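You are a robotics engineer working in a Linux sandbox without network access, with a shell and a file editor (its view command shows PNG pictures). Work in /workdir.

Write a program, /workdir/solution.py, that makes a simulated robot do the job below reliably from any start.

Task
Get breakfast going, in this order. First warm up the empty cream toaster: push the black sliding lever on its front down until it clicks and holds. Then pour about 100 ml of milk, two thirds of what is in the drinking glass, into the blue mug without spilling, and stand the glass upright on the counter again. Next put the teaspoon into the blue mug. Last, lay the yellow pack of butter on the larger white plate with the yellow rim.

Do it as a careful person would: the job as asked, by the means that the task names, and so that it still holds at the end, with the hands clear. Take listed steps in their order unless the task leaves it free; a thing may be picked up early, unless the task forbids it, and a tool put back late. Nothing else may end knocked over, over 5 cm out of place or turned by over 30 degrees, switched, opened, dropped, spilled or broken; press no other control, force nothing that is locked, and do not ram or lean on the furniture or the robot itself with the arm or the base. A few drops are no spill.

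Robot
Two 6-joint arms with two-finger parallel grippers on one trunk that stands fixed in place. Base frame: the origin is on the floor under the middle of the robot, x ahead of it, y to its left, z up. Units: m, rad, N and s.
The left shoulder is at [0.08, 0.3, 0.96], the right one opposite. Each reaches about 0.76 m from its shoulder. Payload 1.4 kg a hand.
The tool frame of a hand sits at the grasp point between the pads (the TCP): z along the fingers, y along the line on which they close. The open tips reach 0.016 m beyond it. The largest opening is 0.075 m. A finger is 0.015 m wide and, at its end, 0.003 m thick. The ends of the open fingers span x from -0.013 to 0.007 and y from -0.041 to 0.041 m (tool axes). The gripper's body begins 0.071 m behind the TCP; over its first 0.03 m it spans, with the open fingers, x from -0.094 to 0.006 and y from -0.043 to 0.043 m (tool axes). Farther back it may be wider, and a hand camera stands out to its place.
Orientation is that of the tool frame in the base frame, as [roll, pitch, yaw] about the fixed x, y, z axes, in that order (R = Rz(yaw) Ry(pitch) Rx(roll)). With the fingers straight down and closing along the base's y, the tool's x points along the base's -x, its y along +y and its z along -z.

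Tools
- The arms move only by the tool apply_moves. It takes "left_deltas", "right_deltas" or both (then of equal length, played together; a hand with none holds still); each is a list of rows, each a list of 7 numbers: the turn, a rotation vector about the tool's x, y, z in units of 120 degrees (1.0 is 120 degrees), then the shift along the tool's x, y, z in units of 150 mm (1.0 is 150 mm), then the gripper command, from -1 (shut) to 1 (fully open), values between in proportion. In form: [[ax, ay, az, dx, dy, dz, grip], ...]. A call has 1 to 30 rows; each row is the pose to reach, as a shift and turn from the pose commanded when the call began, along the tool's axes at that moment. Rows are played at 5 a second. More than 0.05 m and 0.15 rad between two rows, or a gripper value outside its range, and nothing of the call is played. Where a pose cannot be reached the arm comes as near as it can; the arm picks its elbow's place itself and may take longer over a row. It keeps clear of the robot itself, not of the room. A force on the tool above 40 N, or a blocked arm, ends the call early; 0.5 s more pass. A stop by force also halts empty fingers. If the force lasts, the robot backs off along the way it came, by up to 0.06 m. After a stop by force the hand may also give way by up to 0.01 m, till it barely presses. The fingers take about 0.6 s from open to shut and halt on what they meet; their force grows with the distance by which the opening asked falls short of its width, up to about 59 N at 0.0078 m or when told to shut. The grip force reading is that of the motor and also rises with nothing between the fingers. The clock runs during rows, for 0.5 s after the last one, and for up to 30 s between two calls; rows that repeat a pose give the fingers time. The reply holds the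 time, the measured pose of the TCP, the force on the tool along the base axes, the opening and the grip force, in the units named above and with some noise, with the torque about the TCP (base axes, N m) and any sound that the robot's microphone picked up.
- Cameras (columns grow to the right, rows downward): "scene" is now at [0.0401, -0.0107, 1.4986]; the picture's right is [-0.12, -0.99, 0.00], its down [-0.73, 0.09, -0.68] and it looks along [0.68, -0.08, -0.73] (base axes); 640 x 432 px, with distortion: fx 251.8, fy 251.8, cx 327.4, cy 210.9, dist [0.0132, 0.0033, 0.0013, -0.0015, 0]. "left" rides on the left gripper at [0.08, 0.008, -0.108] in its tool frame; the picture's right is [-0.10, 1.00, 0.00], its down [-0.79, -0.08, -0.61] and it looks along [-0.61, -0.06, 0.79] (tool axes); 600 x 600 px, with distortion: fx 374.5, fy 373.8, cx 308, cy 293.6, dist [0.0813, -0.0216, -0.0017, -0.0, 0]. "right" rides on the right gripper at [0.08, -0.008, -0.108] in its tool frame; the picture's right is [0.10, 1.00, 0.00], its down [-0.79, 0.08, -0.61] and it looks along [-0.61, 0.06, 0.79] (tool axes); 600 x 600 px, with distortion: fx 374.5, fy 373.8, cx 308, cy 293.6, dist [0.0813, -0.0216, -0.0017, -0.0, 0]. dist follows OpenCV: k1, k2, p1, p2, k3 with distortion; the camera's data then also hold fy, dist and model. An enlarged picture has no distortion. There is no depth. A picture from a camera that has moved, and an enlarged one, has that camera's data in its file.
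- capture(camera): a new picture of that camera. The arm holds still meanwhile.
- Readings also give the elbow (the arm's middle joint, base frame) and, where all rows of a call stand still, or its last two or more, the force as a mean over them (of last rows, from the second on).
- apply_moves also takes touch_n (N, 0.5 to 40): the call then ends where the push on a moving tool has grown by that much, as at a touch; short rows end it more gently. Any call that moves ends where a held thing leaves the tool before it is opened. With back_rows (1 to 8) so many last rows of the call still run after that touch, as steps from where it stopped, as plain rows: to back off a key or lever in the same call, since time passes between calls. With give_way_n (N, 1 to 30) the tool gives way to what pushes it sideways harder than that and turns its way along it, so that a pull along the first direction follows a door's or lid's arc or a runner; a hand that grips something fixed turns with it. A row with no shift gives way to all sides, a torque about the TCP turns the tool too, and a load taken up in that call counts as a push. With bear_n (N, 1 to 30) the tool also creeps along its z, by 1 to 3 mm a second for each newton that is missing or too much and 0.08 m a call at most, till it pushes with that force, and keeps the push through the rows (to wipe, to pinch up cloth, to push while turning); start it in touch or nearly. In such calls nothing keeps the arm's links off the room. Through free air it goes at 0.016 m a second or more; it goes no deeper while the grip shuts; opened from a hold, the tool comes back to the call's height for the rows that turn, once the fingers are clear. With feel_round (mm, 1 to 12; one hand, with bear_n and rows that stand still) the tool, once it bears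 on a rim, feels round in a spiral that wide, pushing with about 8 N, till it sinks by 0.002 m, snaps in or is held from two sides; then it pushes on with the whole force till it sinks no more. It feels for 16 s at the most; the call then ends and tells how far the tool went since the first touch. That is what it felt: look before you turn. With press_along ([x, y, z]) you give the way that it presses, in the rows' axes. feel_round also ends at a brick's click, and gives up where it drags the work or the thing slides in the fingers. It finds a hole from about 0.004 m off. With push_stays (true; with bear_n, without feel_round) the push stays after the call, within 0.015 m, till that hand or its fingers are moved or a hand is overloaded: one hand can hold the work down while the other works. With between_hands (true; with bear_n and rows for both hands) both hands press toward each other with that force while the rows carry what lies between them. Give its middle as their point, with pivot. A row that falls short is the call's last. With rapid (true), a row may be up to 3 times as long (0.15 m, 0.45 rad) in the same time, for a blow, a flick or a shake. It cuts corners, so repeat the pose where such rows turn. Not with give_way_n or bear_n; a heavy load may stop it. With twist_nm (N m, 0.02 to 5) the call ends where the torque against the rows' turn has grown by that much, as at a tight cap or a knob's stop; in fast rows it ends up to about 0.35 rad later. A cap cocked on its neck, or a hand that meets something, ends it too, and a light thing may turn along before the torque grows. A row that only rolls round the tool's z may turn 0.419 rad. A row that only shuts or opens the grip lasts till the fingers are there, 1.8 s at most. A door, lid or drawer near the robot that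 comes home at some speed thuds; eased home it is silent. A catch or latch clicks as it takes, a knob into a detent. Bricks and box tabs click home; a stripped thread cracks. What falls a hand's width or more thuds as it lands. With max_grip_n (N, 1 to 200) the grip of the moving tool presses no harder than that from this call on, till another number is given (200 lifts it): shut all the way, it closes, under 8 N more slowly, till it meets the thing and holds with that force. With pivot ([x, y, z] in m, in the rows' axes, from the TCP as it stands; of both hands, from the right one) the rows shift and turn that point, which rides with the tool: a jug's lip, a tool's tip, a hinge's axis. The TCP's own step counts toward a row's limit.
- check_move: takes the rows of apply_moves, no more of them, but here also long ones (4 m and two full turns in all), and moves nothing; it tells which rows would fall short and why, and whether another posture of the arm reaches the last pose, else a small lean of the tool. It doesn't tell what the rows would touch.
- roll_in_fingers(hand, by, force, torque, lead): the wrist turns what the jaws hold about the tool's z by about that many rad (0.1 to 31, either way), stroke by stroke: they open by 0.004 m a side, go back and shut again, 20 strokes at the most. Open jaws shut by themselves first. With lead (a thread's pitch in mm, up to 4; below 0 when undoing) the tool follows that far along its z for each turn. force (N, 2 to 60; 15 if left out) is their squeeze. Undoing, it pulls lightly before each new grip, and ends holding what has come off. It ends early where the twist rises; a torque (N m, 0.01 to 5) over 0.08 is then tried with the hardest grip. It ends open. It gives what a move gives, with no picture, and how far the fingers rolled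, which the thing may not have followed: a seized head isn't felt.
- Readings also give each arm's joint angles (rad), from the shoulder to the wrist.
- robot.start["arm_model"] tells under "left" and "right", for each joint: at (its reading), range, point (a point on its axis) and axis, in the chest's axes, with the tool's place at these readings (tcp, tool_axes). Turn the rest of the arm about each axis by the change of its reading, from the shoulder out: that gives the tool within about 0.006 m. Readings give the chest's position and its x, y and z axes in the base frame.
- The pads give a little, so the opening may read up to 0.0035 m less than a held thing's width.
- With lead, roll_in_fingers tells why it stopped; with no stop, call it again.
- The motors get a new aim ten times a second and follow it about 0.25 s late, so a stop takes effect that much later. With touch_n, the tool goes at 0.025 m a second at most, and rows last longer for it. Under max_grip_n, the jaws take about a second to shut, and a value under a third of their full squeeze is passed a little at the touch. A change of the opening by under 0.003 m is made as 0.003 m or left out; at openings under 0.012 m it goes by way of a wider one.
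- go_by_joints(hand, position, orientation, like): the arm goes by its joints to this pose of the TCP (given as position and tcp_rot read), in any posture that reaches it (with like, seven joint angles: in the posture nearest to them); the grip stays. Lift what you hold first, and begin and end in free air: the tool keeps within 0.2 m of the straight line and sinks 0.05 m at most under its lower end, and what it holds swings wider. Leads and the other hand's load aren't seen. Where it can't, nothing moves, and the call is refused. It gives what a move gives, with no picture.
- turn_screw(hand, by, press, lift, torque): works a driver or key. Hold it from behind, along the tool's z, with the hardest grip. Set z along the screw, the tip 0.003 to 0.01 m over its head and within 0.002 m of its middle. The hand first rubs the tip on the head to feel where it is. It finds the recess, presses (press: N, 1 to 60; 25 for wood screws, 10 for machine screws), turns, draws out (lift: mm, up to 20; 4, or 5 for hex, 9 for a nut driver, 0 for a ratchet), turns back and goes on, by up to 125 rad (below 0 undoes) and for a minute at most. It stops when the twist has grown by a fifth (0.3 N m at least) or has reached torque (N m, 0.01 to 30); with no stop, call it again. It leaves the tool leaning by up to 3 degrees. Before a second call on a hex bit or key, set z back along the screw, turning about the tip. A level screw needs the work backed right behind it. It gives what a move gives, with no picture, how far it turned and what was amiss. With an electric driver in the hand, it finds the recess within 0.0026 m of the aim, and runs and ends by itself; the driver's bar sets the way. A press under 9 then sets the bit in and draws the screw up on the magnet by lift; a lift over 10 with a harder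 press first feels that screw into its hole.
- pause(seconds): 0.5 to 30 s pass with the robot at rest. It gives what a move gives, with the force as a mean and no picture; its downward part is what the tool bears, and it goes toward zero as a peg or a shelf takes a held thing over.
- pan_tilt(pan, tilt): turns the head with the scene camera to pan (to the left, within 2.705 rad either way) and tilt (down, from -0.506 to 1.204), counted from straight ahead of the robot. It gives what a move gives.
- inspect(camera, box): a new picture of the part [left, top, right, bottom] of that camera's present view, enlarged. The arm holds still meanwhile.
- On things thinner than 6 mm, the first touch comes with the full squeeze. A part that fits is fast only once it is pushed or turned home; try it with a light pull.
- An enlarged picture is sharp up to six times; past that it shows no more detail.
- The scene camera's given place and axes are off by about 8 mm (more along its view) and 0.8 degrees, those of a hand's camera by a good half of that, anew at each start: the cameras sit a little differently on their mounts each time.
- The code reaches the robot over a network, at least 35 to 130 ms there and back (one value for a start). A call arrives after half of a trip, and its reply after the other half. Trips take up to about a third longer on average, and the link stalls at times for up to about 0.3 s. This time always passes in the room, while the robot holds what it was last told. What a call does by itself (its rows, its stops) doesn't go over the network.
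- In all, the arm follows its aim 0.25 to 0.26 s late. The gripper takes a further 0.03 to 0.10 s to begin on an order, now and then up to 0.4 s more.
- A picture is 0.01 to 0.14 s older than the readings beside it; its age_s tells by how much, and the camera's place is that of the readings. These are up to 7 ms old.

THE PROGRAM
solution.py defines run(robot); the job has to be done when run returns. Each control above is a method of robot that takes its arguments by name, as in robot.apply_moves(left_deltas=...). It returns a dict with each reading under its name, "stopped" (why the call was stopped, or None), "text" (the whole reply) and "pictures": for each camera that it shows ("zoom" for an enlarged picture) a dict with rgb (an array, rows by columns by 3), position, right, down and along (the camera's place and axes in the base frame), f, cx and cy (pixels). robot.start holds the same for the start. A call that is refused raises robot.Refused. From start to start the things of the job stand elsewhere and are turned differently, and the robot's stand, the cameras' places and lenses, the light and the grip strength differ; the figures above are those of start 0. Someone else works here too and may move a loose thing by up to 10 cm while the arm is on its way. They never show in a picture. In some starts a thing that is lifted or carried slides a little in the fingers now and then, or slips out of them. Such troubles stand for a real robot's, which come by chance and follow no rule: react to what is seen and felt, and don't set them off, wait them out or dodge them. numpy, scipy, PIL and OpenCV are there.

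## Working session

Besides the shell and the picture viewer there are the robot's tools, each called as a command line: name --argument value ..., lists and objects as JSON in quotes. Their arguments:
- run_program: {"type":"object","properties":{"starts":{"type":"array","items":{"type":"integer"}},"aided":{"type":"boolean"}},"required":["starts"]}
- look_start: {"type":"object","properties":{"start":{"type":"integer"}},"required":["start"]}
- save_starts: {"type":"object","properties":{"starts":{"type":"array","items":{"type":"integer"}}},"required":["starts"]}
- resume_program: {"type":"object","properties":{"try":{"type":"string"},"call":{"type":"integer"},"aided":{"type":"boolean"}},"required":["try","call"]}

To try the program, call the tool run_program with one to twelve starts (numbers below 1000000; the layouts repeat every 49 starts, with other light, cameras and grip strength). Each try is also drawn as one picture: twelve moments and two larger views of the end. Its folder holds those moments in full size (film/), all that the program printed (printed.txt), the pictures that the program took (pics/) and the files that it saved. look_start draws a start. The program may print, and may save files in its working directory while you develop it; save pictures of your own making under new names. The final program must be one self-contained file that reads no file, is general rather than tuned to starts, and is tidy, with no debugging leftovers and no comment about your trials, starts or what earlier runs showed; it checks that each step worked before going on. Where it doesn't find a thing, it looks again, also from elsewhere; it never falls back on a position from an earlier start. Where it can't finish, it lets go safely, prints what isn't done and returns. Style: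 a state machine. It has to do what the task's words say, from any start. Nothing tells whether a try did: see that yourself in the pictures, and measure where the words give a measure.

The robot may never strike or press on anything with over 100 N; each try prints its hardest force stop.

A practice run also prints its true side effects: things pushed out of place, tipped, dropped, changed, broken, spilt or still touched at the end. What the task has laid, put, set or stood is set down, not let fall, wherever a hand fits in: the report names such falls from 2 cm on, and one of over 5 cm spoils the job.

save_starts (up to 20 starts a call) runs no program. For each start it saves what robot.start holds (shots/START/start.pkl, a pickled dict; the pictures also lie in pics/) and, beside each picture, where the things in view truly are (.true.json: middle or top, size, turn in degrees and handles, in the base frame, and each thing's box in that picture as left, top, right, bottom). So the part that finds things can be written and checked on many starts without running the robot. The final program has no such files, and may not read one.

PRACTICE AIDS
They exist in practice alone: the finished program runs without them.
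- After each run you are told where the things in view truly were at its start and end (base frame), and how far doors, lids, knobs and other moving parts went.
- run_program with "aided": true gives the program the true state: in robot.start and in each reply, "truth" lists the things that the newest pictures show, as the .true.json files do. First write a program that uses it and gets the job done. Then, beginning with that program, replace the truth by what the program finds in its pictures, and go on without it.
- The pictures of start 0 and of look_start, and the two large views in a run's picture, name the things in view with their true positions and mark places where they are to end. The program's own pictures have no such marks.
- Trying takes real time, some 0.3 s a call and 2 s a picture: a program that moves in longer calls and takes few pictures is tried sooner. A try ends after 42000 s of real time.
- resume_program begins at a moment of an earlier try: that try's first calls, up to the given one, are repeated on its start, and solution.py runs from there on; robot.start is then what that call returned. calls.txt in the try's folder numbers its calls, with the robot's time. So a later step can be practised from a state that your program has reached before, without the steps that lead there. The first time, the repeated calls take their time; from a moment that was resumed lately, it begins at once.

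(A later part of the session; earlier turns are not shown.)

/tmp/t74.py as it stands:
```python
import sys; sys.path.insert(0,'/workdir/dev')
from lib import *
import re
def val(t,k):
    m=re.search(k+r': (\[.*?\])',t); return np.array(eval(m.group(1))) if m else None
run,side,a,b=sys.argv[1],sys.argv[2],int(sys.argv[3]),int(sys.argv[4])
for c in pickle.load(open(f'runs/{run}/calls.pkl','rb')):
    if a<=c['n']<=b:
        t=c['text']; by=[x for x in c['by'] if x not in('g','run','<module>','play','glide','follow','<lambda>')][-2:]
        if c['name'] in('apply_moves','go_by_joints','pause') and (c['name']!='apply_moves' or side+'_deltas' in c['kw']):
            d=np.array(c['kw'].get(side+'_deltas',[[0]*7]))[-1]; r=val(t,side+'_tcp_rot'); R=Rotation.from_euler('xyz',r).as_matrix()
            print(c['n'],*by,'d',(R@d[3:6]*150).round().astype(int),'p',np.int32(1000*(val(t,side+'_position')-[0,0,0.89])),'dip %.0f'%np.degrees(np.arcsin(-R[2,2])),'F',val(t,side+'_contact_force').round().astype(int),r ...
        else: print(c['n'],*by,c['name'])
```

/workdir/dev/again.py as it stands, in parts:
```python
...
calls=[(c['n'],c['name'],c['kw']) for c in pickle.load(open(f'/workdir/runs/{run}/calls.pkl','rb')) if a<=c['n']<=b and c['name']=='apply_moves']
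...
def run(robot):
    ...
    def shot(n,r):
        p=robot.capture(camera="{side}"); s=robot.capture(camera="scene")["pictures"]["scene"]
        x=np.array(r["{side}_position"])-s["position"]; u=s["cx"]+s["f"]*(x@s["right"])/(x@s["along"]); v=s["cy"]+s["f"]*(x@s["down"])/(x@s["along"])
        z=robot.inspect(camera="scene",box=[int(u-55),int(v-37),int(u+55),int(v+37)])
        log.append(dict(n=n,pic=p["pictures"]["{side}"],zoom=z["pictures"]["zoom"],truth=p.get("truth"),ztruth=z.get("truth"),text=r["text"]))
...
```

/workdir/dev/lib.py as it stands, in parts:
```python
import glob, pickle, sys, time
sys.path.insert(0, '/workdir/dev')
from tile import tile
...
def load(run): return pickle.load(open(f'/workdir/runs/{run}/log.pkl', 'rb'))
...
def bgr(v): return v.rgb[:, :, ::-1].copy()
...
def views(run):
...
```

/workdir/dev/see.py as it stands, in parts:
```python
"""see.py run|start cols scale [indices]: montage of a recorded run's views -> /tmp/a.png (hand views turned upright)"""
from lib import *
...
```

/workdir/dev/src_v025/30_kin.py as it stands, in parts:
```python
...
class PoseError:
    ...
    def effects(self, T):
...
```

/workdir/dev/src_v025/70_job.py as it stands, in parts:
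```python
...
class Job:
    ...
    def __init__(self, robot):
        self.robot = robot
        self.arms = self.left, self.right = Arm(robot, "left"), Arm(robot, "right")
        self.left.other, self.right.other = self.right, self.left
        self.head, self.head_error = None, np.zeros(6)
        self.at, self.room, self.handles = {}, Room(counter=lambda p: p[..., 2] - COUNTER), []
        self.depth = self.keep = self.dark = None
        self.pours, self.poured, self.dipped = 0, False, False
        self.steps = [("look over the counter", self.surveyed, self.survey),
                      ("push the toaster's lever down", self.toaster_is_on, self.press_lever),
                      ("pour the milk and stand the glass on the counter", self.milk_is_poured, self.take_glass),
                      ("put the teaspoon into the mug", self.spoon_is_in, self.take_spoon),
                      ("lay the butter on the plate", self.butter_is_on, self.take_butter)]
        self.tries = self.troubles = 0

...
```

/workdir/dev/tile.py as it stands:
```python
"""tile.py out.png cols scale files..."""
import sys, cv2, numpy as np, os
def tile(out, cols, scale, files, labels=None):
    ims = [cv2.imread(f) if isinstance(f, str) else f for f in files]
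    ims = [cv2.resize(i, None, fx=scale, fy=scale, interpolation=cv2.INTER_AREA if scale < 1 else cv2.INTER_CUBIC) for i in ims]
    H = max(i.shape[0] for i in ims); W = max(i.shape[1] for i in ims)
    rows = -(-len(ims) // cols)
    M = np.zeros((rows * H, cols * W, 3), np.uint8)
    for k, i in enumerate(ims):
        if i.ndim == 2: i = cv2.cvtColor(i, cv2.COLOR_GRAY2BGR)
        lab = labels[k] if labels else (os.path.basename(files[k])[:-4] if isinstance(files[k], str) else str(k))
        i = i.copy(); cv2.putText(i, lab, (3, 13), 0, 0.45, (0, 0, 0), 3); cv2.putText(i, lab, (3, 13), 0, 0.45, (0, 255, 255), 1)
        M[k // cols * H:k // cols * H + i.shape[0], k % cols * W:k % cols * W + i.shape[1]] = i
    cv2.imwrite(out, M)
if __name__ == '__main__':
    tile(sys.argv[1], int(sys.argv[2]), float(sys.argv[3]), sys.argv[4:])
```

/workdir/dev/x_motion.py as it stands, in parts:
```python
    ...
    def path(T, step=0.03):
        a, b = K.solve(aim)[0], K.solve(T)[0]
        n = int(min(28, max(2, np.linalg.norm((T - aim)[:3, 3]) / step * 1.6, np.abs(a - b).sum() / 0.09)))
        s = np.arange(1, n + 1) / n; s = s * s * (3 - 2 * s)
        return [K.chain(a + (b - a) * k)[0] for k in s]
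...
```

run_program --starts '[7,13,20,18,30,34,36,4,17,21,22,23]' --aided true

```text
start 7: the program ran to its end; ended at 289 s after 159 calls; force stops 0; side effects: none; picture: runs/025_start7/film.png
truly, at the start (base frame, m): toaster lever middle [0.811, 0.148, 1.016], slid to -0.0 (shut 0.0, open 0.076); drinking glass middle [0.551, -0.257, 0.945], turned 114.0 degrees; enamel mug middle [0.68, -0.337, 0.93], turned -69.0 degrees; teaspoon middle [0.562, 0.102, 0.897], turned -15.0 degrees; butter pack middle [0.561, 0.298, 0.91], turned -142.0 degrees; plate middle [0.63, -0.07, 0.899], turned 0.0 degrees; toaster browning dial middle [0.705, 0.107, 0.928], turned to 100.0 degrees (shut 0.0, open 250.0); kettle switch middle [0.757, -0.213, 0.928], turned to 0.0 degrees (shut 0.0, open 14.0); tea drawer middle [0.731, -0.485, 0.724], slid to 0.0 (shut 0.0, open 0.359); enamel mug middle [0.593, -0.674, 0.93], turned 160.0 degrees; cutlery drawer middle [0.731, 0.058, 0.724], slid to 0.0 (shut 0.0, open 0.359)
truly, at the end (base frame, m): toaster lever middle [0.811, 0.148, 1.016], slid to -0.0 (shut 0.0, open 0.076); drinking glass middle [0.556, -0.258, 0.945], turned 114.0 degrees; enamel mug middle [0.68, -0.337, 0.93], turned -69.0 degrees; teaspoon middle [0.652, -0.327, 0.953], turned -13.0 degrees; butter pack middle [0.633, -0.069, 0.914], turned 150.0 degrees; plate middle [0.63, -0.07, 0.899], turned 0.0 degrees; enamel mug middle [0.593, -0.674, 0.93], turned 160.0 degrees
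truly, parts that move: toaster lever slides from 0 (shut) to 76 (open) mm: -0 at the start, -0 to 75.6 on the way, -0 at the end; toaster browning dial turns from 0 (shut) to 250 (open) degrees: 100 at the start, 100 to 100 on the way, 100 at the end; kettle switch turns from 0 (shut) to 14 (open) degrees: 0 at the start, 0 to 0 on the way, 0 at the end; tea drawer slides from 0 (shut) to 359 (open) mm: 0 at the start, 0 to 0 on the way, 0 at the end; cutlery drawer slides from 0 (shut) to 359 (open) mm: 0 at the start, 0 to 0 on the way, 0 at the end; toaster cancel button slides from 0 (shut) to 2 (open) mm: -0 at the start, -0 to -0 on the way, -0 at the end; kettle lid turns from 0 (shut) to 82 (open) degrees: -0 at the start, -0 to -0 on the way, -0 at the end; coffee machine switch turns from -7 (shut) to 7 (open) degrees: -7 at the start, -7 to -7 on the way, -7 at the end
glass 64.5 left 52/53 low 0/5 dark 88 [90 heard: pop] spoon 4.8 pass 2.7 dark 340 held(1) butter 60.9 low -10/7 lost 1/29

start 13: the program ran to its end; ended at 285 s after 164 calls; force stops 0; side effects: none; picture: runs/025_start13/film.png
truly, at the start (base frame, m): toaster lever middle [0.761, 0.248, 1.016], slid to -0.0 (shut 0.0, open 0.076); drinking glass middle [0.613, -0.158, 0.945], turned 166.0 degrees; enamel mug middle [0.508, -0.215, 0.93], turned -86.0 degrees; teaspoon middle [0.508, 0.215, 0.897], turned 19.0 degrees; butter pack middle [0.526, 0.322, 0.91], turned 46.0 degrees; plate middle [0.58, 0.03, 0.899], turned 0.0 degrees; toaster browning dial middle [0.655, 0.207, 0.928], turned to 100.0 degrees (shut 0.0, open 250.0); enamel mug middle [0.543, -0.574, 0.93], turned 160.0 degrees; tea drawer middle [0.681, -0.385, 0.724], slid to 0.0 (shut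 0.0, open 0.359); cutlery drawer middle [0.681, 0.158, 0.724], slid to 0.0 (shut 0.0, open 0.359); kettle switch middle [0.707, -0.113, 0.928], turned to 0.0 degrees (shut 0.0, open 14.0); coffee jug middle [0.742, -0.447, 0.996], turned 176.0 degrees; toaster middle [0.792, 0.251, 0.985], turned -84.0 degrees
truly, at the end (base frame, m): toaster lever middle [0.761, 0.248, 1.016], slid to -0.0 (shut 0.0, open 0.076); drinking glass middle [0.623, -0.155, 0.945], turned 166.0 degrees; enamel mug middle [0.508, -0.215, 0.93], turned -86.0 degrees; teaspoon middle [0.494, -0.203, 0.948], turned 2.0 degrees; butter pack middle [0.583, 0.028, 0.914], turned -30.0 degrees; plate middle [0.58, 0.03, 0.899], turned 0.0 degrees; enamel mug middle [0.543, -0.574, 0.93], turned 160.0 degrees; slice of bread middle [0.53, -0.831, 0.897]
truly, parts that move: toaster lever slides from 0 (shut) to 76 (open) mm: -0 at the start, -0 to 75.7 on the way, -0 at the end; toaster browning dial turns from 0 (shut) to 250 (open) degrees: 100 at the start, 100 to 100 on the way, 100 at the end; tea drawer slides from 0 (shut) to 359 (open) mm: 0 at the start, 0 to 0 on the way, 0 at the end; cutlery drawer slides from 0 (shut) to 359 (open) mm: 0 at the start, 0 to 0 on the way, 0 at the end; kettle switch turns from 0 (shut) to 14 (open) degrees: 0 at the start, 0 to 0 on the way, 0 at the end; coffee machine switch turns from -7 (shut) to 7 (open) degrees: -7 at the start, -7 to -7 on the way, -7 at the end; toaster cancel button slides from 0 (shut) to 2 (open) mm: -0 at the start, -0 to -0 on the way, -0 at the end; kettle lid turns from 0 (shut) to 82 (open) degrees: -0 at the start, -0 to -0 on the way, -0 at the end
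glass 65.7 left 53/53 twice(7,6) low 4/8 dark 247 [92 heard: pop] spoon 4.9 pass 2.7 dark 460 held(0) butter 61.2 low -4/6 lost 0/29

start 20: the program ran to its end; ended at 352 s after 200 calls; force stops 0; side effects: none; picture: runs/025_start20/film.png
truly, at the start (base frame, m): toaster lever middle [0.761, 0.198, 1.016], slid to -0.0 (shut 0.0, open 0.076); drinking glass middle [0.595, -0.201, 0.945], turned -91.0 degrees; enamel mug middle [0.501, -0.318, 0.93], turned 149.0 degrees; teaspoon middle [0.514, 0.175, 0.897], turned -158.0 degrees; butter pack middle [0.561, 0.295, 0.91], turned -8.0 degrees; plate middle [0.58, -0.02, 0.899], turned 0.0 degrees; toaster browning dial middle [0.655, 0.157, 0.928], turned to 100.0 degrees (shut 0.0, open 250.0); cutlery drawer middle [0.681, 0.108, 0.724], slid to 0.0 (shut 0.0, open 0.359); mint tea box middle [0.664, -0.288, 0.727], turned -88.0 degrees; enamel mug middle [0.543, -0.624, 0.93], turned 160.0 degrees; ginger tea box middle [0.665, -0.432, 0.727], turned -88.0 degrees; toaster middle [0.792, 0.201, 0.985], turned -84.0 degrees; kettle switch middle [0.707, -0.163, 0.928], turned to 0.0 degrees (shut 0.0, open 14.0); tea drawer middle [0.681, -0.435, 0.724], slid to 0.0 (shut 0.0, open 0.359)
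truly, at the end (base frame, m): toaster lever middle [0.761, 0.198, 1.016], slid to -0.0 (shut 0.0, open 0.076); drinking glass middle [0.596, -0.202, 0.945], turned -91.0 degrees; enamel mug middle [0.501, -0.318, 0.93], turned 149.0 degrees; teaspoon middle [0.498, -0.311, 0.956], turned -47.0 degrees; butter pack middle [0.585, -0.021, 0.914], turned -29.0 degrees; plate middle [0.58, -0.02, 0.899], turned 0.0 degrees; enamel mug middle [0.543, -0.624, 0.93], turned 160.0 degrees; coffee machine switch middle [0.681, -0.551, 0.908], turned to -7.0 degrees (shut -7.0, open 7.0)
truly, parts that move: toaster lever slides from 0 (shut) to 76 (open) mm: -0 at the start, -0 to 75.7 on the way, -0 at the end; toaster browning dial turns from 0 (shut) to 250 (open) degrees: 100 at the start, 100 to 100 on the way, 100 at the end; cutlery drawer slides from 0 (shut) to 359 (open) mm: 0 at the start, 0 to 0 on the way, 0 at the end; kettle switch turns from 0 (shut) to 14 (open) degrees: 0 at the start, 0 to 0 on the way, 0 at the end; tea drawer slides from 0 (shut) to 359 (open) mm: 0 at the start, 0 to 0 on the way, 0 at the end; toaster cancel button slides from 0 (shut) to 2 (open) mm: -0 at the start, -0 to -0 on the way, -0 at the end; kettle lid turns from 0 (shut) to 82 (open) degrees: -0 at the start, -0 to -0 on the way, -0 at the end; coffee machine switch turns from -7 (shut) to 7 (open) degrees: -7 at the start, -7 to -7 on the way, -7 at the end
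glass 67.5 slid 5 left 62/53 low -0/6 dark 341 [90 heard: pop] spoon 5.4 FORCED-PLATE low -24/11 dark 339 spoon 5.1 pass 2.9 dark 539 held(1) butter 61.0 low 11/9 lost 4/35

start 18: the program ran to its end; ended at 356 s after 185 calls; force stops 0; side effects: none; picture: runs/025_start18/film.png
truly, at the start (base frame, m): toaster lever middle [0.761, 0.248, 1.016], slid to -0.0 (shut 0.0, open 0.076); drinking glass middle [0.606, -0.157, 0.945], turned 95.0 degrees; enamel mug middle [0.498, -0.228, 0.93], turned -85.0 degrees; teaspoon middle [0.485, 0.261, 0.897], turned -119.0 degrees; butter pack middle [0.569, 0.405, 0.91], turned -36.0 degrees; plate middle [0.58, 0.03, 0.899], turned 0.0 degrees; toaster browning dial middle [0.655, 0.207, 0.928], turned to 100.0 degrees (shut 0.0, open 250.0); cutlery drawer middle [0.681, 0.158, 0.724], slid to 0.0 (shut 0.0, open 0.359); enamel mug middle [0.543, -0.574, 0.93], turned 160.0 degrees; toaster middle [0.792, 0.251, 0.985], turned -84.0 degrees; tea drawer middle [0.681, -0.385, 0.724], slid to 0.0 (shut 0.0, open 0.359); coffee machine switch middle [0.681, -0.501, 0.908], turned to -7.0 degrees (shut -7.0, open 7.0); kettle switch middle [0.707, -0.113, 0.928], turned to 0.0 degrees (shut 0.0, open 14.0)
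truly, at the end (base frame, m): toaster lever middle [0.761, 0.248, 1.016], slid to -0.0 (shut 0.0, open 0.076); drinking glass middle [0.614, -0.158, 0.945], turned 98.0 degrees; enamel mug middle [0.556, -0.302, 0.93], turned -84.0 degrees; teaspoon middle [0.533, -0.294, 0.954], turned -7.0 degrees; butter pack middle [0.587, 0.027, 0.914], turned -30.0 degrees; plate middle [0.58, 0.03, 0.899], turned 0.0 degrees; enamel mug middle [0.543, -0.574, 0.93], turned 160.0 degrees; slice of bread middle [0.53, -0.831, 0.897]
truly, parts that move: toaster lever slides from 0 (shut) to 76 (open) mm: -0 at the start, -0 to 75.6 on the way, -0 at the end; toaster browning dial turns from 0 (shut) to 250 (open) degrees: 100 at the start, 100 to 100 on the way, 100 at the end; cutlery drawer slides from 0 (shut) to 359 (open) mm: 0 at the start, 0 to 0 on the way, 0 at the end; tea drawer slides from 0 (shut) to 359 (open) mm: 0 at the start, 0 to 0 on the way, 0 at the end; coffee machine switch turns from -7 (shut) to 7 (open) degrees: -7 at the start, -7 to -7 on the way, -7 at the end; kettle switch turns from 0 (shut) to 14 (open) degrees: 0 at the start, 0 to 0 on the way, 0 at the end; toaster cancel button slides from 0 (shut) to 2 (open) mm: -0 at the start, -0 to -0 on the way, -0 at the end; kettle lid turns from 0 (shut) to 82 (open) degrees: -0 at the start, -0 to -0 on the way, -0 at the end
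glass 65.7 slid 7 pour_milk: the mug is no longer where it was
low 1/8 glass 65.7 [89 heard: pop] left 56/53 low -1/6 dark 239 spoon 4.9 pass 2.7 dark 492 held(1) butter 61.2 low -1/6 lost 0/37

start 30: the program ran to its end; ended at 299 s after 162 calls; force stops 0; side effects: none; picture: runs/025_start30/film.png
truly, at the start (base frame, m): toaster lever middle [0.811, 0.248, 1.016], slid to -0.0 (shut 0.0, open 0.076); drinking glass middle [0.548, -0.157, 0.945], turned 75.0 degrees; enamel mug middle [0.556, -0.333, 0.93], turned 125.0 degrees; teaspoon middle [0.575, 0.24, 0.897], turned -16.0 degrees; butter pack middle [0.568, 0.373, 0.91], turned -110.0 degrees; plate middle [0.63, 0.03, 0.899], turned 0.0 degrees; toaster browning dial middle [0.705, 0.207, 0.928], turned to 100.0 degrees (shut 0.0, open 250.0); enamel mug middle [0.593, -0.574, 0.93], turned 160.0 degrees; tea drawer middle [0.731, -0.385, 0.724], slid to 0.0 (shut 0.0, open 0.359); cutlery drawer middle [0.731, 0.158, 0.724], slid to 0.0 (shut 0.0, open 0.359); kettle switch middle [0.757, -0.113, 0.928], turned to 0.0 degrees (shut 0.0, open 14.0); coffee jug middle [0.792, -0.447, 0.996], turned 176.0 degrees
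truly, at the end (base frame, m): toaster lever middle [0.811, 0.248, 1.016], slid to -0.0 (shut 0.0, open 0.076); drinking glass middle [0.549, -0.155, 0.945], turned 75.0 degrees; enamel mug middle [0.556, -0.333, 0.93], turned 125.0 degrees; teaspoon middle [0.545, -0.355, 0.955], turned -13.0 degrees; butter pack middle [0.635, 0.031, 0.914], turned 150.0 degrees; plate middle [0.63, 0.03, 0.899], turned 0.0 degrees; enamel mug middle [0.593, -0.574, 0.93], turned 160.0 degrees
truly, parts that move: toaster lever slides from 0 (shut) to 76 (open) mm: -0 at the start, -0 to 75.7 on the way, -0 at the end; toaster browning dial turns from 0 (shut) to 250 (open) degrees: 100 at the start, 100 to 100 on the way, 100 at the end; tea drawer slides from 0 (shut) to 359 (open) mm: 0 at the start, 0 to 0 on the way, 0 at the end; cutlery drawer slides from 0 (shut) to 359 (open) mm: 0 at the start, 0 to 0 on the way, 0 at the end; kettle switch turns from 0 (shut) to 14 (open) degrees: 0 at the start, 0 to 0 on the way, 0 at the end; toaster cancel button slides from 0 (shut) to 2 (open) mm: -0 at the start, -0 to -0 on the way, -0 at the end; kettle lid turns from 0 (shut) to 82 (open) degrees: -0 at the start, -0 to -0 on the way, -0 at the end; coffee machine switch turns from -7 (shut) to 7 (open) degrees: -7 at the start, -7 to -7 on the way, -7 at the end
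glass 67.4 left 53/53 low -1/5 dark 241 spoon 5.1 pass 2.7 dark 379 held(1) butter 60.0 low -4/6 lost 2/29

start 34: the program ran to its end; ended at 289 s after 156 calls; force stops 0; side effects: none; picture: runs/025_start34/film.png
truly, at the start (base frame, m): toaster lever middle [0.811, 0.198, 1.016], slid to -0.0 (shut 0.0, open 0.076); drinking glass middle [0.583, -0.211, 0.945], turned 175.0 degrees; enamel mug middle [0.55, -0.417, 0.93], turned 74.0 degrees; teaspoon middle [0.607, 0.174, 0.897], turned 177.0 degrees; butter pack middle [0.605, 0.348, 0.91], turned -22.0 degrees; plate middle [0.63, -0.02, 0.899], turned 0.0 degrees; toaster browning dial middle [0.705, 0.157, 0.928], turned to 100.0 degrees (shut 0.0, open 250.0); kettle switch middle [0.757, -0.163, 0.928], turned to 0.0 degrees (shut 0.0, open 14.0); enamel mug middle [0.593, -0.624, 0.93], turned 160.0 degrees; tea drawer middle [0.731, -0.435, 0.724], slid to 0.0 (shut 0.0, open 0.359); cutlery drawer middle [0.731, 0.108, 0.724], slid to 0.0 (shut 0.0, open 0.359); coffee machine switch middle [0.731, -0.551, 0.908], turned to -7.0 degrees (shut -7.0, open 7.0)
truly, at the end (base frame, m): toaster lever middle [0.811, 0.198, 1.016], slid to -0.0 (shut 0.0, open 0.076); drinking glass middle [0.586, -0.21, 0.945], turned 176.0 degrees; enamel mug middle [0.55, -0.417, 0.93], turned 74.0 degrees; teaspoon middle [0.557, -0.441, 0.948], turned 157.0 degrees; butter pack middle [0.635, -0.022, 0.914], turned -31.0 degrees; plate middle [0.63, -0.02, 0.899], turned 0.0 degrees; enamel mug middle [0.593, -0.624, 0.93], turned 160.0 degrees
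truly, parts that move: toaster lever slides from 0 (shut) to 76 (open) mm: -0 at the start, -0 to 75.7 on the way, -0 at the end; toaster browning dial turns from 0 (shut) to 250 (open) degrees: 100 at the start, 100 to 100 on the way, 100 at the end; kettle switch turns from 0 (shut) to 14 (open) degrees: 0 at the start, 0 to 0 on the way, 0 at the end; tea drawer slides from 0 (shut) to 359 (open) mm: 0 at the start, 0 to 0 on the way, 0 at the end; cutlery drawer slides from 0 (shut) to 359 (open) mm: 0 at the start, 0 to 0 on the way, 0 at the end; coffee machine switch turns from -7 (shut) to 7 (open) degrees: -7 at the start, -7 to -7 on the way, -7 at the end; toaster cancel button slides from 0 (shut) to 2 (open) mm: -0 at the start, -0 to -0 on the way, -0 at the end; kettle lid turns from 0 (shut) to 82 (open) degrees: -0 at the start, -0 to -0 on the way, -0 at the end
glass 67.4 left 54/53 low -0/6 dark 226 [84 heard: pop] spoon 5.3 pass 2.5 dark 534 held(1) butter 60.1 low -4/7 lost 2/29

start 36: the program ran to its end; ended at 771 s after 425 calls; force stops 0; side effects: none; picture: runs/025_start36/film.png
truly, at the start (base frame, m): toaster lever middle [0.761, 0.248, 1.016], slid to -0.0 (shut 0.0, open 0.076); drinking glass middle [0.588, -0.16, 0.945], turned -170.0 degrees; enamel mug middle [0.504, -0.314, 0.93], turned 121.0 degrees; breakfast counter top [0.77, -1.2, 0.89], turned -90.0 degrees; teaspoon middle [0.567, 0.252, 0.897], turned 101.0 degrees; butter pack middle [0.596, 0.416, 0.91], turned 157.0 degrees; plate middle [0.58, 0.03, 0.899], turned 0.0 degrees; toaster browning dial middle [0.655, 0.207, 0.928], turned to 100.0 degrees (shut 0.0, open 250.0); cutlery drawer middle [0.681, 0.158, 0.724], slid to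 0.0 (shut 0.0, open 0.359); enamel mug middle [0.543, -0.574, 0.93], turned 160.0 degrees; toaster middle [0.792, 0.251, 0.985], turned -84.0 degrees; tea drawer middle [0.681, -0.385, 0.724], slid to 0.0 (shut 0.0, open 0.359); coffee machine switch middle [0.681, -0.501, 0.908], turned to -7.0 degrees (shut -7.0, open 7.0); kettle switch middle [0.707, -0.113, 0.928], turned to 0.0 degrees (shut 0.0, open 14.0)
truly, at the end (base frame, m): toaster lever middle [0.761, 0.248, 1.016], slid to -0.0 (shut 0.0, open 0.076); drinking glass middle [0.591, -0.159, 0.945], turned -167.0 degrees; enamel mug middle [0.504, -0.314, 0.93], turned 121.0 degrees; teaspoon middle [0.491, -0.337, 0.955], turned -11.0 degrees; butter pack middle [0.585, 0.029, 0.914], turned 149.0 degrees; plate middle [0.58, 0.03, 0.899], turned 0.0 degrees; enamel mug middle [0.543, -0.574, 0.93], turned 160.0 degrees; slice of bread middle [0.53, -0.831, 0.897]; coffee machine switch middle [0.681, -0.501, 0.908], turned to -7.0 degrees (shut -7.0, open 7.0)
truly, parts that move: toaster lever slides from 0 (shut) to 76 (open) mm: -0 at the start, -0 to 75.7 on the way, -0 at the end; toaster browning dial turns from 0 (shut) to 250 (open) degrees: 100 at the start, 100 to 100 on the way, 100 at the end; cutlery drawer slides from 0 (shut) to 359 (open) mm: 0 at the start, 0 to 0 on the way, 0 at the end; tea drawer slides from 0 (shut) to 359 (open) mm: 0 at the start, 0 to 0 on the way, 0 at the end; coffee machine switch turns from -7 (shut) to 7 (open) degrees: -7 at the start, -7 to -7 on the way, -7 at the end; kettle switch turns from 0 (shut) to 14 (open) degrees: 0 at the start, 0 to 0 on the way, 0 at the end; toaster cancel button slides from 0 (shut) to 2 (open) mm: -0 at the start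, -0 to -0 on the way, -0 at the end; kettle lid turns from 0 (shut) to 82 (open) degrees: -0 at the start, -0 to -0 on the way, -0 at the end
glass 65.3 slid 5 left 47/52 low -0/6 [81 heard: pop] dark 285 spoon 5.3 pass_spoon: the spoon slipped out of the fingers
dark 304 spoon 5.6 pass_spoon: the right hand missed the spoon's handle
low 1/5 dark 269 spoon 5.3 pass_spoon: the right hand missed the spoon's handle
low 10/6 dark 277 spoon 5.6 pass_spoon: the right hand missed the spoon's handle
low 4/7 dark 261 next_step: the spoon is not to be seen
dark 275 spoon 2.3 low -0/8 spoon-turned dark 274 spoon 5.0 pass 2.6 dark 431 held(1) butter 61.1 low -2/6 lost 1/69

start 4: the program ran to its end; ended at 275 s after 154 calls; force stops 0; side effects: none; picture: runs/025_start4/film.png
truly, at the start (base frame, m): toaster lever middle [0.761, 0.148, 1.016], slid to -0.0 (shut 0.0, open 0.076); drinking glass middle [0.492, -0.263, 0.945], turned 177.0 degrees; enamel mug middle [0.586, -0.38, 0.93], turned 75.0 degrees; teaspoon middle [0.509, 0.175, 0.897], turned 174.0 degrees; butter pack middle [0.538, 0.309, 0.91], turned -172.0 degrees; plate middle [0.58, -0.07, 0.899], turned 0.0 degrees; toaster browning dial middle [0.655, 0.107, 0.928], turned to 100.0 degrees (shut 0.0, open 250.0); cutlery drawer middle [0.681, 0.058, 0.724], slid to 0.0 (shut 0.0, open 0.359); kettle switch middle [0.707, -0.213, 0.928], turned to 0.0 degrees (shut 0.0, open 14.0); toaster middle [0.792, 0.151, 0.985], turned -84.0 degrees; tea drawer middle [0.681, -0.485, 0.724], slid to 0.0 (shut 0.0, open 0.359)
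truly, at the end (base frame, m): toaster lever middle [0.761, 0.148, 1.016], slid to -0.0 (shut 0.0, open 0.076); drinking glass middle [0.497, -0.263, 0.945], turned 178.0 degrees; enamel mug middle [0.586, -0.38, 0.93], turned 75.0 degrees; teaspoon middle [0.594, -0.399, 0.948], turned -175.0 degrees; butter pack middle [0.587, -0.071, 0.914], turned 149.0 degrees; plate middle [0.58, -0.07, 0.899], turned 0.0 degrees; enamel mug middle [0.543, -0.674, 0.93], turned 160.0 degrees
truly, parts that move: toaster lever slides from 0 (shut) to 76 (open) mm: -0 at the start, -0 to 75.7 on the way, -0 at the end; toaster browning dial turns from 0 (shut) to 250 (open) degrees: 100 at the start, 100 to 100 on the way, 100 at the end; cutlery drawer slides from 0 (shut) to 359 (open) mm: 0 at the start, 0 to 0 on the way, 0 at the end; kettle switch turns from 0 (shut) to 14 (open) degrees: 0 at the start, 0 to 0 on the way, 0 at the end; tea drawer slides from 0 (shut) to 359 (open) mm: 0 at the start, 0 to 0 on the way, 0 at the end; toaster cancel button slides from 0 (shut) to 2 (open) mm: -0 at the start, -0 to -0 on the way, -0 at the end; kettle lid turns from 0 (shut) to 82 (open) degrees: -0 at the start, -0 to -0 on the way, -0 at the end; coffee machine switch turns from -7 (shut) to 7 (open) degrees: -7 at the start, -7 to -7 on the way, -7 at the end
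glass 66.3 left 57/53 low -1/5 dark 342 spoon 5.2 pass 2.5 dark 617 held(5) butter 60.4 low -0/6 lost 1/29

start 17: the program ran to its end; ended at 295 s after 155 calls; force stops 0; side effects: none; picture: runs/025_start17/film.png
truly, at the start (base frame, m): toaster lever middle [0.761, 0.248, 1.016], slid to -0.0 (shut 0.0, open 0.076); drinking glass middle [0.48, -0.16, 0.945], turned 77.0 degrees; enamel mug middle [0.579, -0.422, 0.93], turned -82.0 degrees; teaspoon middle [0.543, 0.285, 0.897], turned 140.0 degrees; butter pack middle [0.535, 0.393, 0.91], turned -10.0 degrees; plate middle [0.58, 0.03, 0.899], turned 0.0 degrees; toaster browning dial middle [0.655, 0.207, 0.928], turned to 100.0 degrees (shut 0.0, open 250.0); tea drawer middle [0.681, -0.385, 0.724], slid to 0.0 (shut 0.0, open 0.359); cutlery drawer middle [0.681, 0.158, 0.724], slid to 0.0 (shut 0.0, open 0.359); kettle switch middle [0.707, -0.113, 0.928], turned to 0.0 degrees (shut 0.0, open 14.0); coffee jug middle [0.742, -0.447, 0.996], turned 176.0 degrees; toaster middle [0.792, 0.251, 0.985], turned -84.0 degrees
truly, at the end (base frame, m): toaster lever middle [0.761, 0.248, 1.016], slid to -0.0 (shut 0.0, open 0.076); drinking glass middle [0.483, -0.159, 0.945], turned 77.0 degrees; enamel mug middle [0.578, -0.422, 0.93], turned -82.0 degrees; butter pack middle [0.582, 0.029, 0.914], turned -30.0 degrees; plate middle [0.58, 0.03, 0.899], turned 0.0 degrees; enamel mug middle [0.543, -0.574, 0.93], turned 160.0 degrees; slice of bread middle [0.53, -0.831, 0.897]; coffee machine switch middle [0.681, -0.501, 0.908], turned to -7.0 degrees (shut -7.0, open 7.0)
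truly, parts that move: toaster lever slides from 0 (shut) to 76 (open) mm: -0 at the start, -0 to 75.7 on the way, -0 at the end; toaster browning dial turns from 0 (shut) to 250 (open) degrees: 100 at the start, 100 to 100 on the way, 100 at the end; tea drawer slides from 0 (shut) to 359 (open) mm: 0 at the start, 0 to 0 on the way, 0 at the end; cutlery drawer slides from 0 (shut) to 359 (open) mm: 0 at the start, 0 to 0 on the way, 0 at the end; kettle switch turns from 0 (shut) to 14 (open) degrees: 0 at the start, 0 to 0 on the way, 0 at the end; coffee machine switch turns from -7 (shut) to 7 (open) degrees: -7 at the start, -7 to -7 on the way, -7 at the end; toaster cancel button slides from 0 (shut) to 2 (open) mm: -0 at the start, -0 to -0 on the way, -0 at the end; kettle lid turns from 0 (shut) to 82 (open) degrees: -0 at the start, -0 to -0 on the way, -0 at the end
glass 67.3 slid 8 slid 8 left 56/53 low -1/5 [79 heard: pop] dark 148 spoon 5.5 pass 2.6 dark 350 held(1) butter 60.6 low -5/7 lost 2/29

start 21: the program ran to its end; ended at 367 s after 204 calls; force stops 0; side effects: none; picture: runs/025_start21/film.png
truly, at the start (base frame, m): toaster lever middle [0.761, 0.198, 1.016], slid to -0.0 (shut 0.0, open 0.076); drinking glass middle [0.613, -0.201, 0.945], turned -3.0 degrees; enamel mug middle [0.582, -0.464, 0.93], turned -102.0 degrees; teaspoon middle [0.568, 0.211, 0.897], turned -63.0 degrees; butter pack middle [0.499, 0.342, 0.91], turned -21.0 degrees; plate middle [0.58, -0.02, 0.899], turned 0.0 degrees; kettle switch middle [0.707, -0.163, 0.928], turned to 0.0 degrees (shut 0.0, open 14.0); tea drawer middle [0.681, -0.435, 0.724], slid to 0.0 (shut 0.0, open 0.359); enamel mug middle [0.543, -0.624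, 0.93], turned 160.0 degrees; toaster browning dial middle [0.655, 0.157, 0.928], turned to 100.0 degrees (shut 0.0, open 250.0); coffee jug middle [0.742, -0.497, 0.996], turned 176.0 degrees; kettle middle [0.807, -0.163, 1.004], turned -104.0 degrees
truly, at the end (base frame, m): toaster lever middle [0.761, 0.198, 1.016], slid to -0.0 (shut 0.0, open 0.076); drinking glass middle [0.607, -0.203, 0.945], turned 7.0 degrees; enamel mug middle [0.582, -0.464, 0.93], turned -102.0 degrees; butter pack middle [0.589, -0.023, 0.914], turned -30.0 degrees; plate middle [0.58, -0.02, 0.899], turned 0.0 degrees; enamel mug middle [0.543, -0.624, 0.93], turned 160.0 degrees; coffee machine switch middle [0.681, -0.551, 0.908], turned to -7.0 degrees (shut -7.0, open 7.0)
truly, parts that move: toaster lever slides from 0 (shut) to 76 (open) mm: -0 at the start, -0 to 75.6 on the way, -0 at the end; kettle switch turns from 0 (shut) to 14 (open) degrees: 0 at the start, 0 to 0 on the way, 0 at the end; tea drawer slides from 0 (shut) to 359 (open) mm: 0 at the start, 0 to 0 on the way, 0 at the end; toaster browning dial turns from 0 (shut) to 250 (open) degrees: 100 at the start, 100 to 100 on the way, 100 at the end; toaster cancel button slides from 0 (shut) to 2 (open) mm: -0 at the start, -0 to -0 on the way, -0 at the end; cutlery drawer slides from 0 (shut) to 359 (open) mm: 0 at the start, 0 to 0 on the way, 0 at the end; kettle lid turns from 0 (shut) to 82 (open) degrees: -0 at the start, -0 to -0 on the way, -0 at the end; coffee machine switch turns from -7 (shut) to 7 (open) degrees: -7 at the start, -7 to -7 on the way, -7 at the end
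twice(9,9) glass 67.3 slid 35 take_glass: the glass is not as expected in the fingers
recover: the glass slipped out of the fingers
glass 64.7 [85 heard: pop] left 54/53 low -0/7 dark 177 spoon 5.2 take_spoon: the spoon slipped out of the fingers
dark 187 spoon 4.9 pass 2.6 dark 399 held(1) butter 60.6 low 7/6 lost 0/39

start 22: the program ran to its end; ended at 294 s after 163 calls; force stops 0; side effects: none; picture: runs/025_start22/film.png
truly, at the start (base frame, m): toaster lever middle [0.761, 0.198, 1.016], slid to -0.0 (shut 0.0, open 0.076); drinking glass middle [0.526, -0.25, 0.945], turned -107.0 degrees; enamel mug middle [0.511, -0.396, 0.93], turned -114.0 degrees; teaspoon middle [0.515, 0.212, 0.897], turned -58.0 degrees; butter pack middle [0.509, 0.351, 0.91], turned -39.0 degrees; plate middle [0.58, -0.02, 0.899], turned 0.0 degrees; toaster browning dial middle [0.655, 0.157, 0.928], turned to 100.0 degrees (shut 0.0, open 250.0); enamel mug middle [0.543, -0.624, 0.93], turned 160.0 degrees; kettle switch middle [0.707, -0.163, 0.928], turned to 0.0 degrees (shut 0.0, open 14.0); tea drawer middle [0.681, -0.435, 0.724], slid to 0.0 (shut 0.0, open 0.359); cutlery drawer middle [0.681, 0.108, 0.724], slid to 0.0 (shut 0.0, open 0.359)
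truly, at the end (base frame, m): toaster lever middle [0.761, 0.198, 1.016], slid to -0.0 (shut 0.0, open 0.076); drinking glass middle [0.529, -0.249, 0.945], turned -106.0 degrees; enamel mug middle [0.511, -0.396, 0.93], turned -114.0 degrees; butter pack middle [0.586, -0.022, 0.914], turned -31.0 degrees; plate middle [0.58, -0.02, 0.899], turned 0.0 degrees; enamel mug middle [0.543, -0.624, 0.93], turned 160.0 degrees
truly, parts that move: toaster lever slides from 0 (shut) to 76 (open) mm: -0 at the start, -0 to 75.6 on the way, -0 at the end; toaster browning dial turns from 0 (shut) to 250 (open) degrees: 100 at the start, 100 to 100 on the way, 100 at the end; kettle switch turns from 0 (shut) to 14 (open) degrees: 0 at the start, 0 to 0 on the way, 0 at the end; tea drawer slides from 0 (shut) to 359 (open) mm: 0 at the start, 0 to 0 on the way, 0 at the end; cutlery drawer slides from 0 (shut) to 359 (open) mm: 0 at the start, 0 to 0 on the way, 0 at the end; toaster cancel button slides from 0 (shut) to 2 (open) mm: -0 at the start, -0 to -0 on the way, -0 at the end; kettle lid turns from 0 (shut) to 82 (open) degrees: -0 at the start, -0 to -0 on the way, -0 at the end; coffee machine switch turns from -7 (shut) to 7 (open) degrees: -7 at the start, -7 to -7 on the way, -7 at the end
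glass 65.4 left 58/53 low -0/5 dark 299 [89 heard: pop] spoon 4.9 pass 2.5 dark 536 held(1) butter 61.0 low -5/6 lost 0/29

start 23: the program ran to its end; ended at 298 s after 164 calls; force stops 0; side effects: none; picture: runs/025_start23/film.png
truly, at the start (base frame, m): toaster lever middle [0.761, 0.198, 1.016], slid to -0.0 (shut 0.0, open 0.076); drinking glass middle [0.488, -0.206, 0.945], turned -120.0 degrees; enamel mug middle [0.503, -0.429, 0.93], turned -45.0 degrees; breakfast counter top [0.77, -1.25, 0.89], turned -90.0 degrees; teaspoon middle [0.518, 0.177, 0.897], turned 45.0 degrees; butter pack middle [0.577, 0.344, 0.91], turned -107.0 degrees; plate middle [0.58, -0.02, 0.899], turned 0.0 degrees; toaster browning dial middle [0.655, 0.157, 0.928], turned to 100.0 degrees (shut 0.0, open 250.0); cutlery drawer middle [0.681, 0.108, 0.724], slid to 0.0 (shut 0.0, open 0.359); enamel mug middle [0.543, -0.624, 0.93], turned 160.0 degrees; toaster middle [0.792, 0.201, 0.985], turned -84.0 degrees; kettle switch middle [0.707, -0.163, 0.928], turned to 0.0 degrees (shut 0.0, open 14.0); tea drawer middle [0.681, -0.435, 0.724], slid to 0.0 (shut 0.0, open 0.359)
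truly, at the end (base frame, m): toaster lever middle [0.761, 0.198, 1.016], slid to -0.0 (shut 0.0, open 0.076); drinking glass middle [0.49, -0.205, 0.945], turned -125.0 degrees; enamel mug middle [0.503, -0.429, 0.93], turned -45.0 degrees; teaspoon middle [0.476, -0.415, 0.948], turned -30.0 degrees; butter pack middle [0.587, -0.018, 0.914], turned 151.0 degrees; plate middle [0.58, -0.02, 0.899], turned 0.0 degrees; enamel mug middle [0.543, -0.624, 0.93], turned 160.0 degrees; coffee machine switch middle [0.681, -0.551, 0.908], turned to -7.0 degrees (shut -7.0, open 7.0)
truly, parts that move: toaster lever slides from 0 (shut) to 76 (open) mm: -0 at the start, -0 to 75.8 on the way, -0 at the end; toaster browning dial turns from 0 (shut) to 250 (open) degrees: 100 at the start, 100 to 100 on the way, 100 at the end; cutlery drawer slides from 0 (shut) to 359 (open) mm: 0 at the start, 0 to 0 on the way, 0 at the end; kettle switch turns from 0 (shut) to 14 (open) degrees: 0 at the start, 0 to 0 on the way, 0 at the end; tea drawer slides from 0 (shut) to 359 (open) mm: 0 at the start, 0 to 0 on the way, 0 at the end; toaster cancel button slides from 0 (shut) to 2 (open) mm: -0 at the start, -0 to -0 on the way, -0 at the end; kettle lid turns from 0 (shut) to 82 (open) degrees: -0 at the start, -0 to -0 on the way, -0 at the end; coffee machine switch turns from -7 (shut) to 7 (open) degrees: -7 at the start, -7 to -7 on the way, -7 at the end
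glass 66.9 slid 7 slid 8 left 52/52 low -1/5 [81 heard: pop] dark 258 spoon 5.0 pass 2.5 dark 422 held(4) butter 62.2 low -1/6 lost 2/29
```

```bash
cd /workdir
cat dev/see.py; ls -la runs/025_start36 | head; python3 - <<'E'
import sys; sys.path.insert(0,'/workdir/dev')
from lib import *
ims=[]
for s in (7,13,20,18,30,34,36,4,17,21,22,23):
    L=views(f'025_start{s}'); e=[e for e in L if e['by']=='spoon_is_in'][-1]
    ims.append(cv2.resize(bgr(e['view'])[60:375,160:480],(320,315)))
    cv2.putText(ims[-1],str(s),(5,25),0,0.9,(0,255,0),2)
cv2.imwrite('/tmp/a.png',np.vstack([np.hstack(ims[i:i+4]) for i in range(0,12,4)]))
E
```

```text
"""see.py run|start cols scale [indices]: montage of a recorded run's views -> /tmp/a.png (hand views turned upright)"""
from lib import *
L=views(sys.argv[1]); idx=eval(sys.argv[4]) if len(sys.argv)>4 else range(len(L))
idx=[i for i in idx if -len(L)<=i<len(L)]
ims=[bgr(L[i]['view']) if L[i]['cam']=='zoom' else bgr(L[i]['view'])[:470][::-1,::-1].copy() for i in idx]
tile('/tmp/a.png',int(sys.argv[2]),float(sys.argv[3]),ims,['%d c%d %s %s'%(i,L[i]['n'],L[i]['by'],{True:'',False:'LOST',None:''}[L[i]['located']]) for i in idx]); print(len(L),'views')
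total 28768
drwxr-xr-x  4 agent agent     4096 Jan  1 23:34 .
drwxr-xr-x 80 agent agent     4096 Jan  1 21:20 ..
-rw-r--r--  1 agent agent   421498 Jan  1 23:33 calls.pkl
-rw-r--r--  1 agent agent     9427 Jan  1  1970 calls.txt
drwxr-xr-x  2 agent agent     4096 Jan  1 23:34 film
-rw-r--r--  1 agent agent  1710086 Jan  1  1970 film.png
-rw-r--r--  1 agent agent 27166988 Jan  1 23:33 log.pkl
drwxr-xr-x  2 agent agent    12288 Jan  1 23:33 pics
-rw-r--r--  1 agent agent      528 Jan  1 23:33 printed.txt
```

View /tmp/a.png

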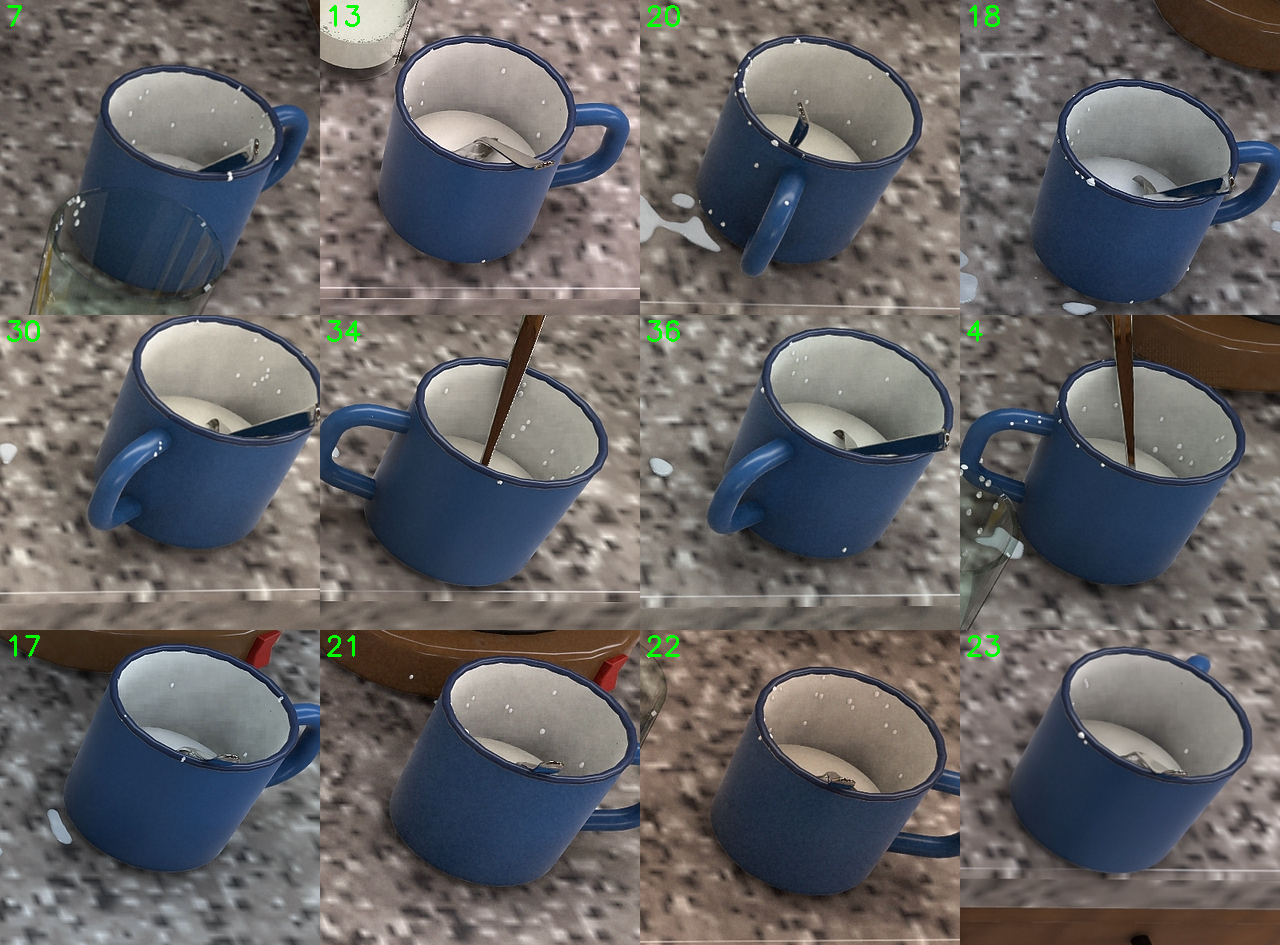

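```bash
cd /workdir; python3 - <<'E'
import sys; sys.path.insert(0,'/workdir/dev')
from lib import *
ims=[]
for s in (20,18,4,17,30,36):
    L=views(f'025_start{s}'); e=[e for e in L if e['by']=='spoon_is_in'][0]
    ims.append(cv2.resize(bgr(e['view']),(426,290),interpolation=cv2.INTER_AREA)); cv2.putText(ims[-1],str(s),(5,25),0,0.9,(0,255,0),2)
row=[]
for s in (20,18,4):
    L=views(f'025_start{s}'); e=[e for e in L if e['by']=='pour_milk'][-1]
    row.append(cv2.resize(bgr(e['view']),(426,426),interpolation=cv2.INTER_AREA))
cv2.imwrite('/tmp/a.png',np.vstack([np.hstack(ims[:3]),np.hstack(ims[3:]),np.hstack(row)]))
E
python3 /tmp/t74.py 025_start20 right 56 70
```

```text
56 hold grip d [0 0 0] p [ 602 -205   36] dip 40 F [ 0 -1  0] 0.0675
57 look picture capture
58 look picture capture
59 take_glass go d [12  3 60] p [ 598 -205   54] dip 42 F [ 0  0 -6] 0.0675
60 look picture capture
61 pour_milk travel d [-61  60  -1] p [ 520 -208   78] dip 36 F [-5 -4 -6] 0.0675
62 look picture capture
63 pour_milk d [ -4 -56  -1] p [ 517 -249  111] dip 69 F [ 5  1 -1] 0.0675
64 look picture capture
65 pour_milk settle d [ 2 -1  7] p [ 516 -249  114] dip 69 F [-1  1 -6] 0.0675
66 pour_milk settle d [2 0 5] p [ 519 -250  123] dip 68 F [-1  1 -6] 0.0675
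67 pour_milk d [ 0  3 -8] p [ 523 -252  127] dip 56 F [ 0  1 -1] 0.0675
68 pour_milk d [0 0 0] p [ 523 -252  127] dip 56 F [-1  0 -1] 0.0675
69 pour_milk proceed d [ -1 -26 -45] p [ 523 -207   93] dip 36 F [-4 -3 -4] 0.0675
70 look picture capture
```

View /tmp/a.png

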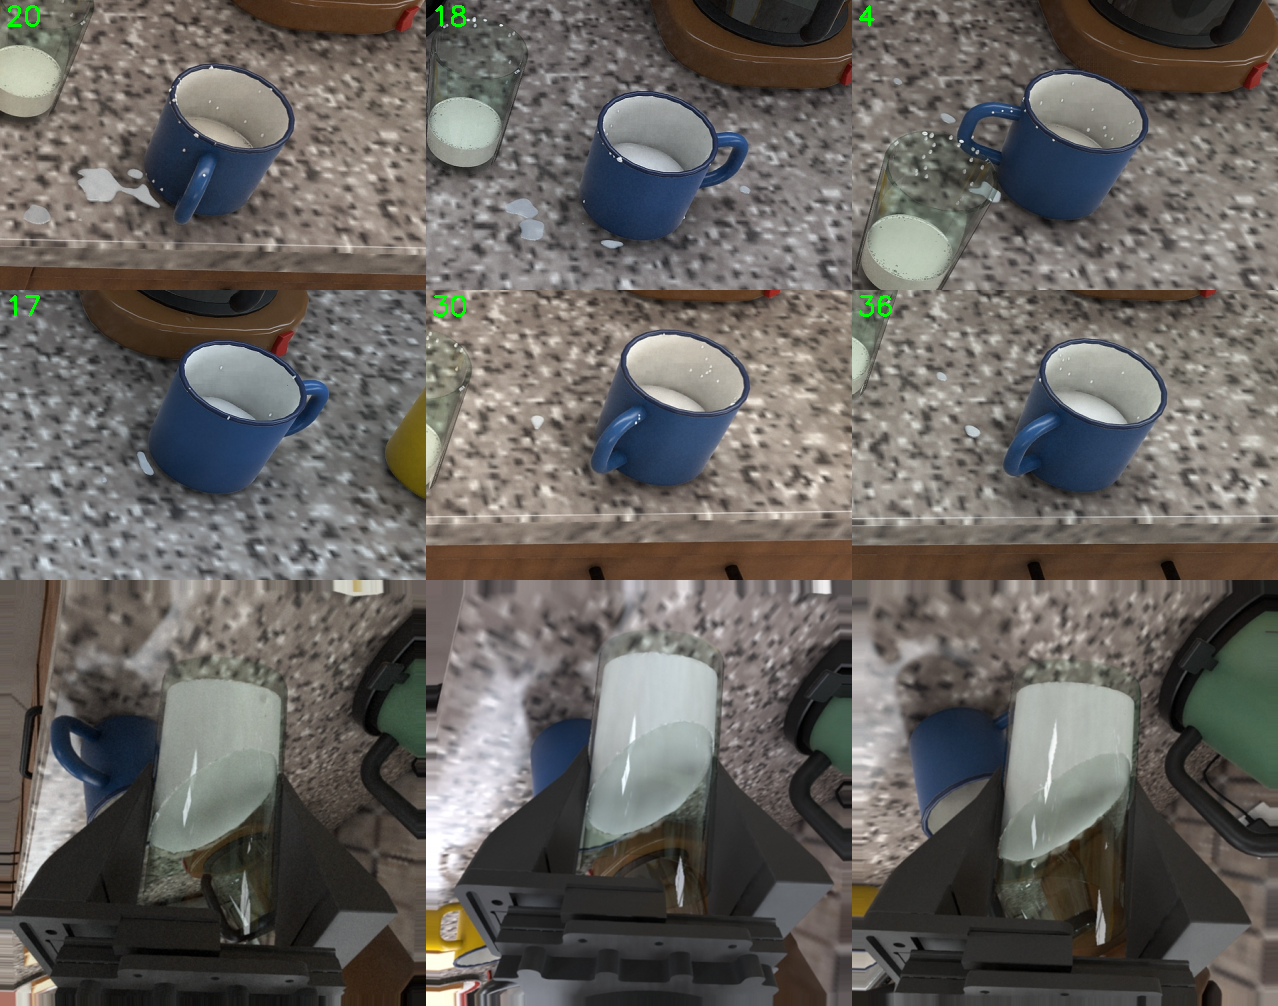

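```bash
cd /workdir; python3 dev/again.py 025_start20 67 69 right 4; sed -i 's/x=np.array(r\["right_position"\])-s\["position"\]/x=np.array([0.505,-0.27,0.96])-s["position"]/; s/int(u-55),int(v-37),int(u+55),int(v+37)/int(u-53),int(v-36),int(u+53),int(v+36)/' solution.py; grep -c "0.505" solution.py; python3 - <<'E'
import pickle
for c in pickle.load(open('/workdir/runs/025_start20/calls.pkl','rb')):
    if c['n'] in (63,67,69): print(c['n'],len(c['kw']['right_deltas']))
E
```

```text
1
63 23
67 18
69 22
```

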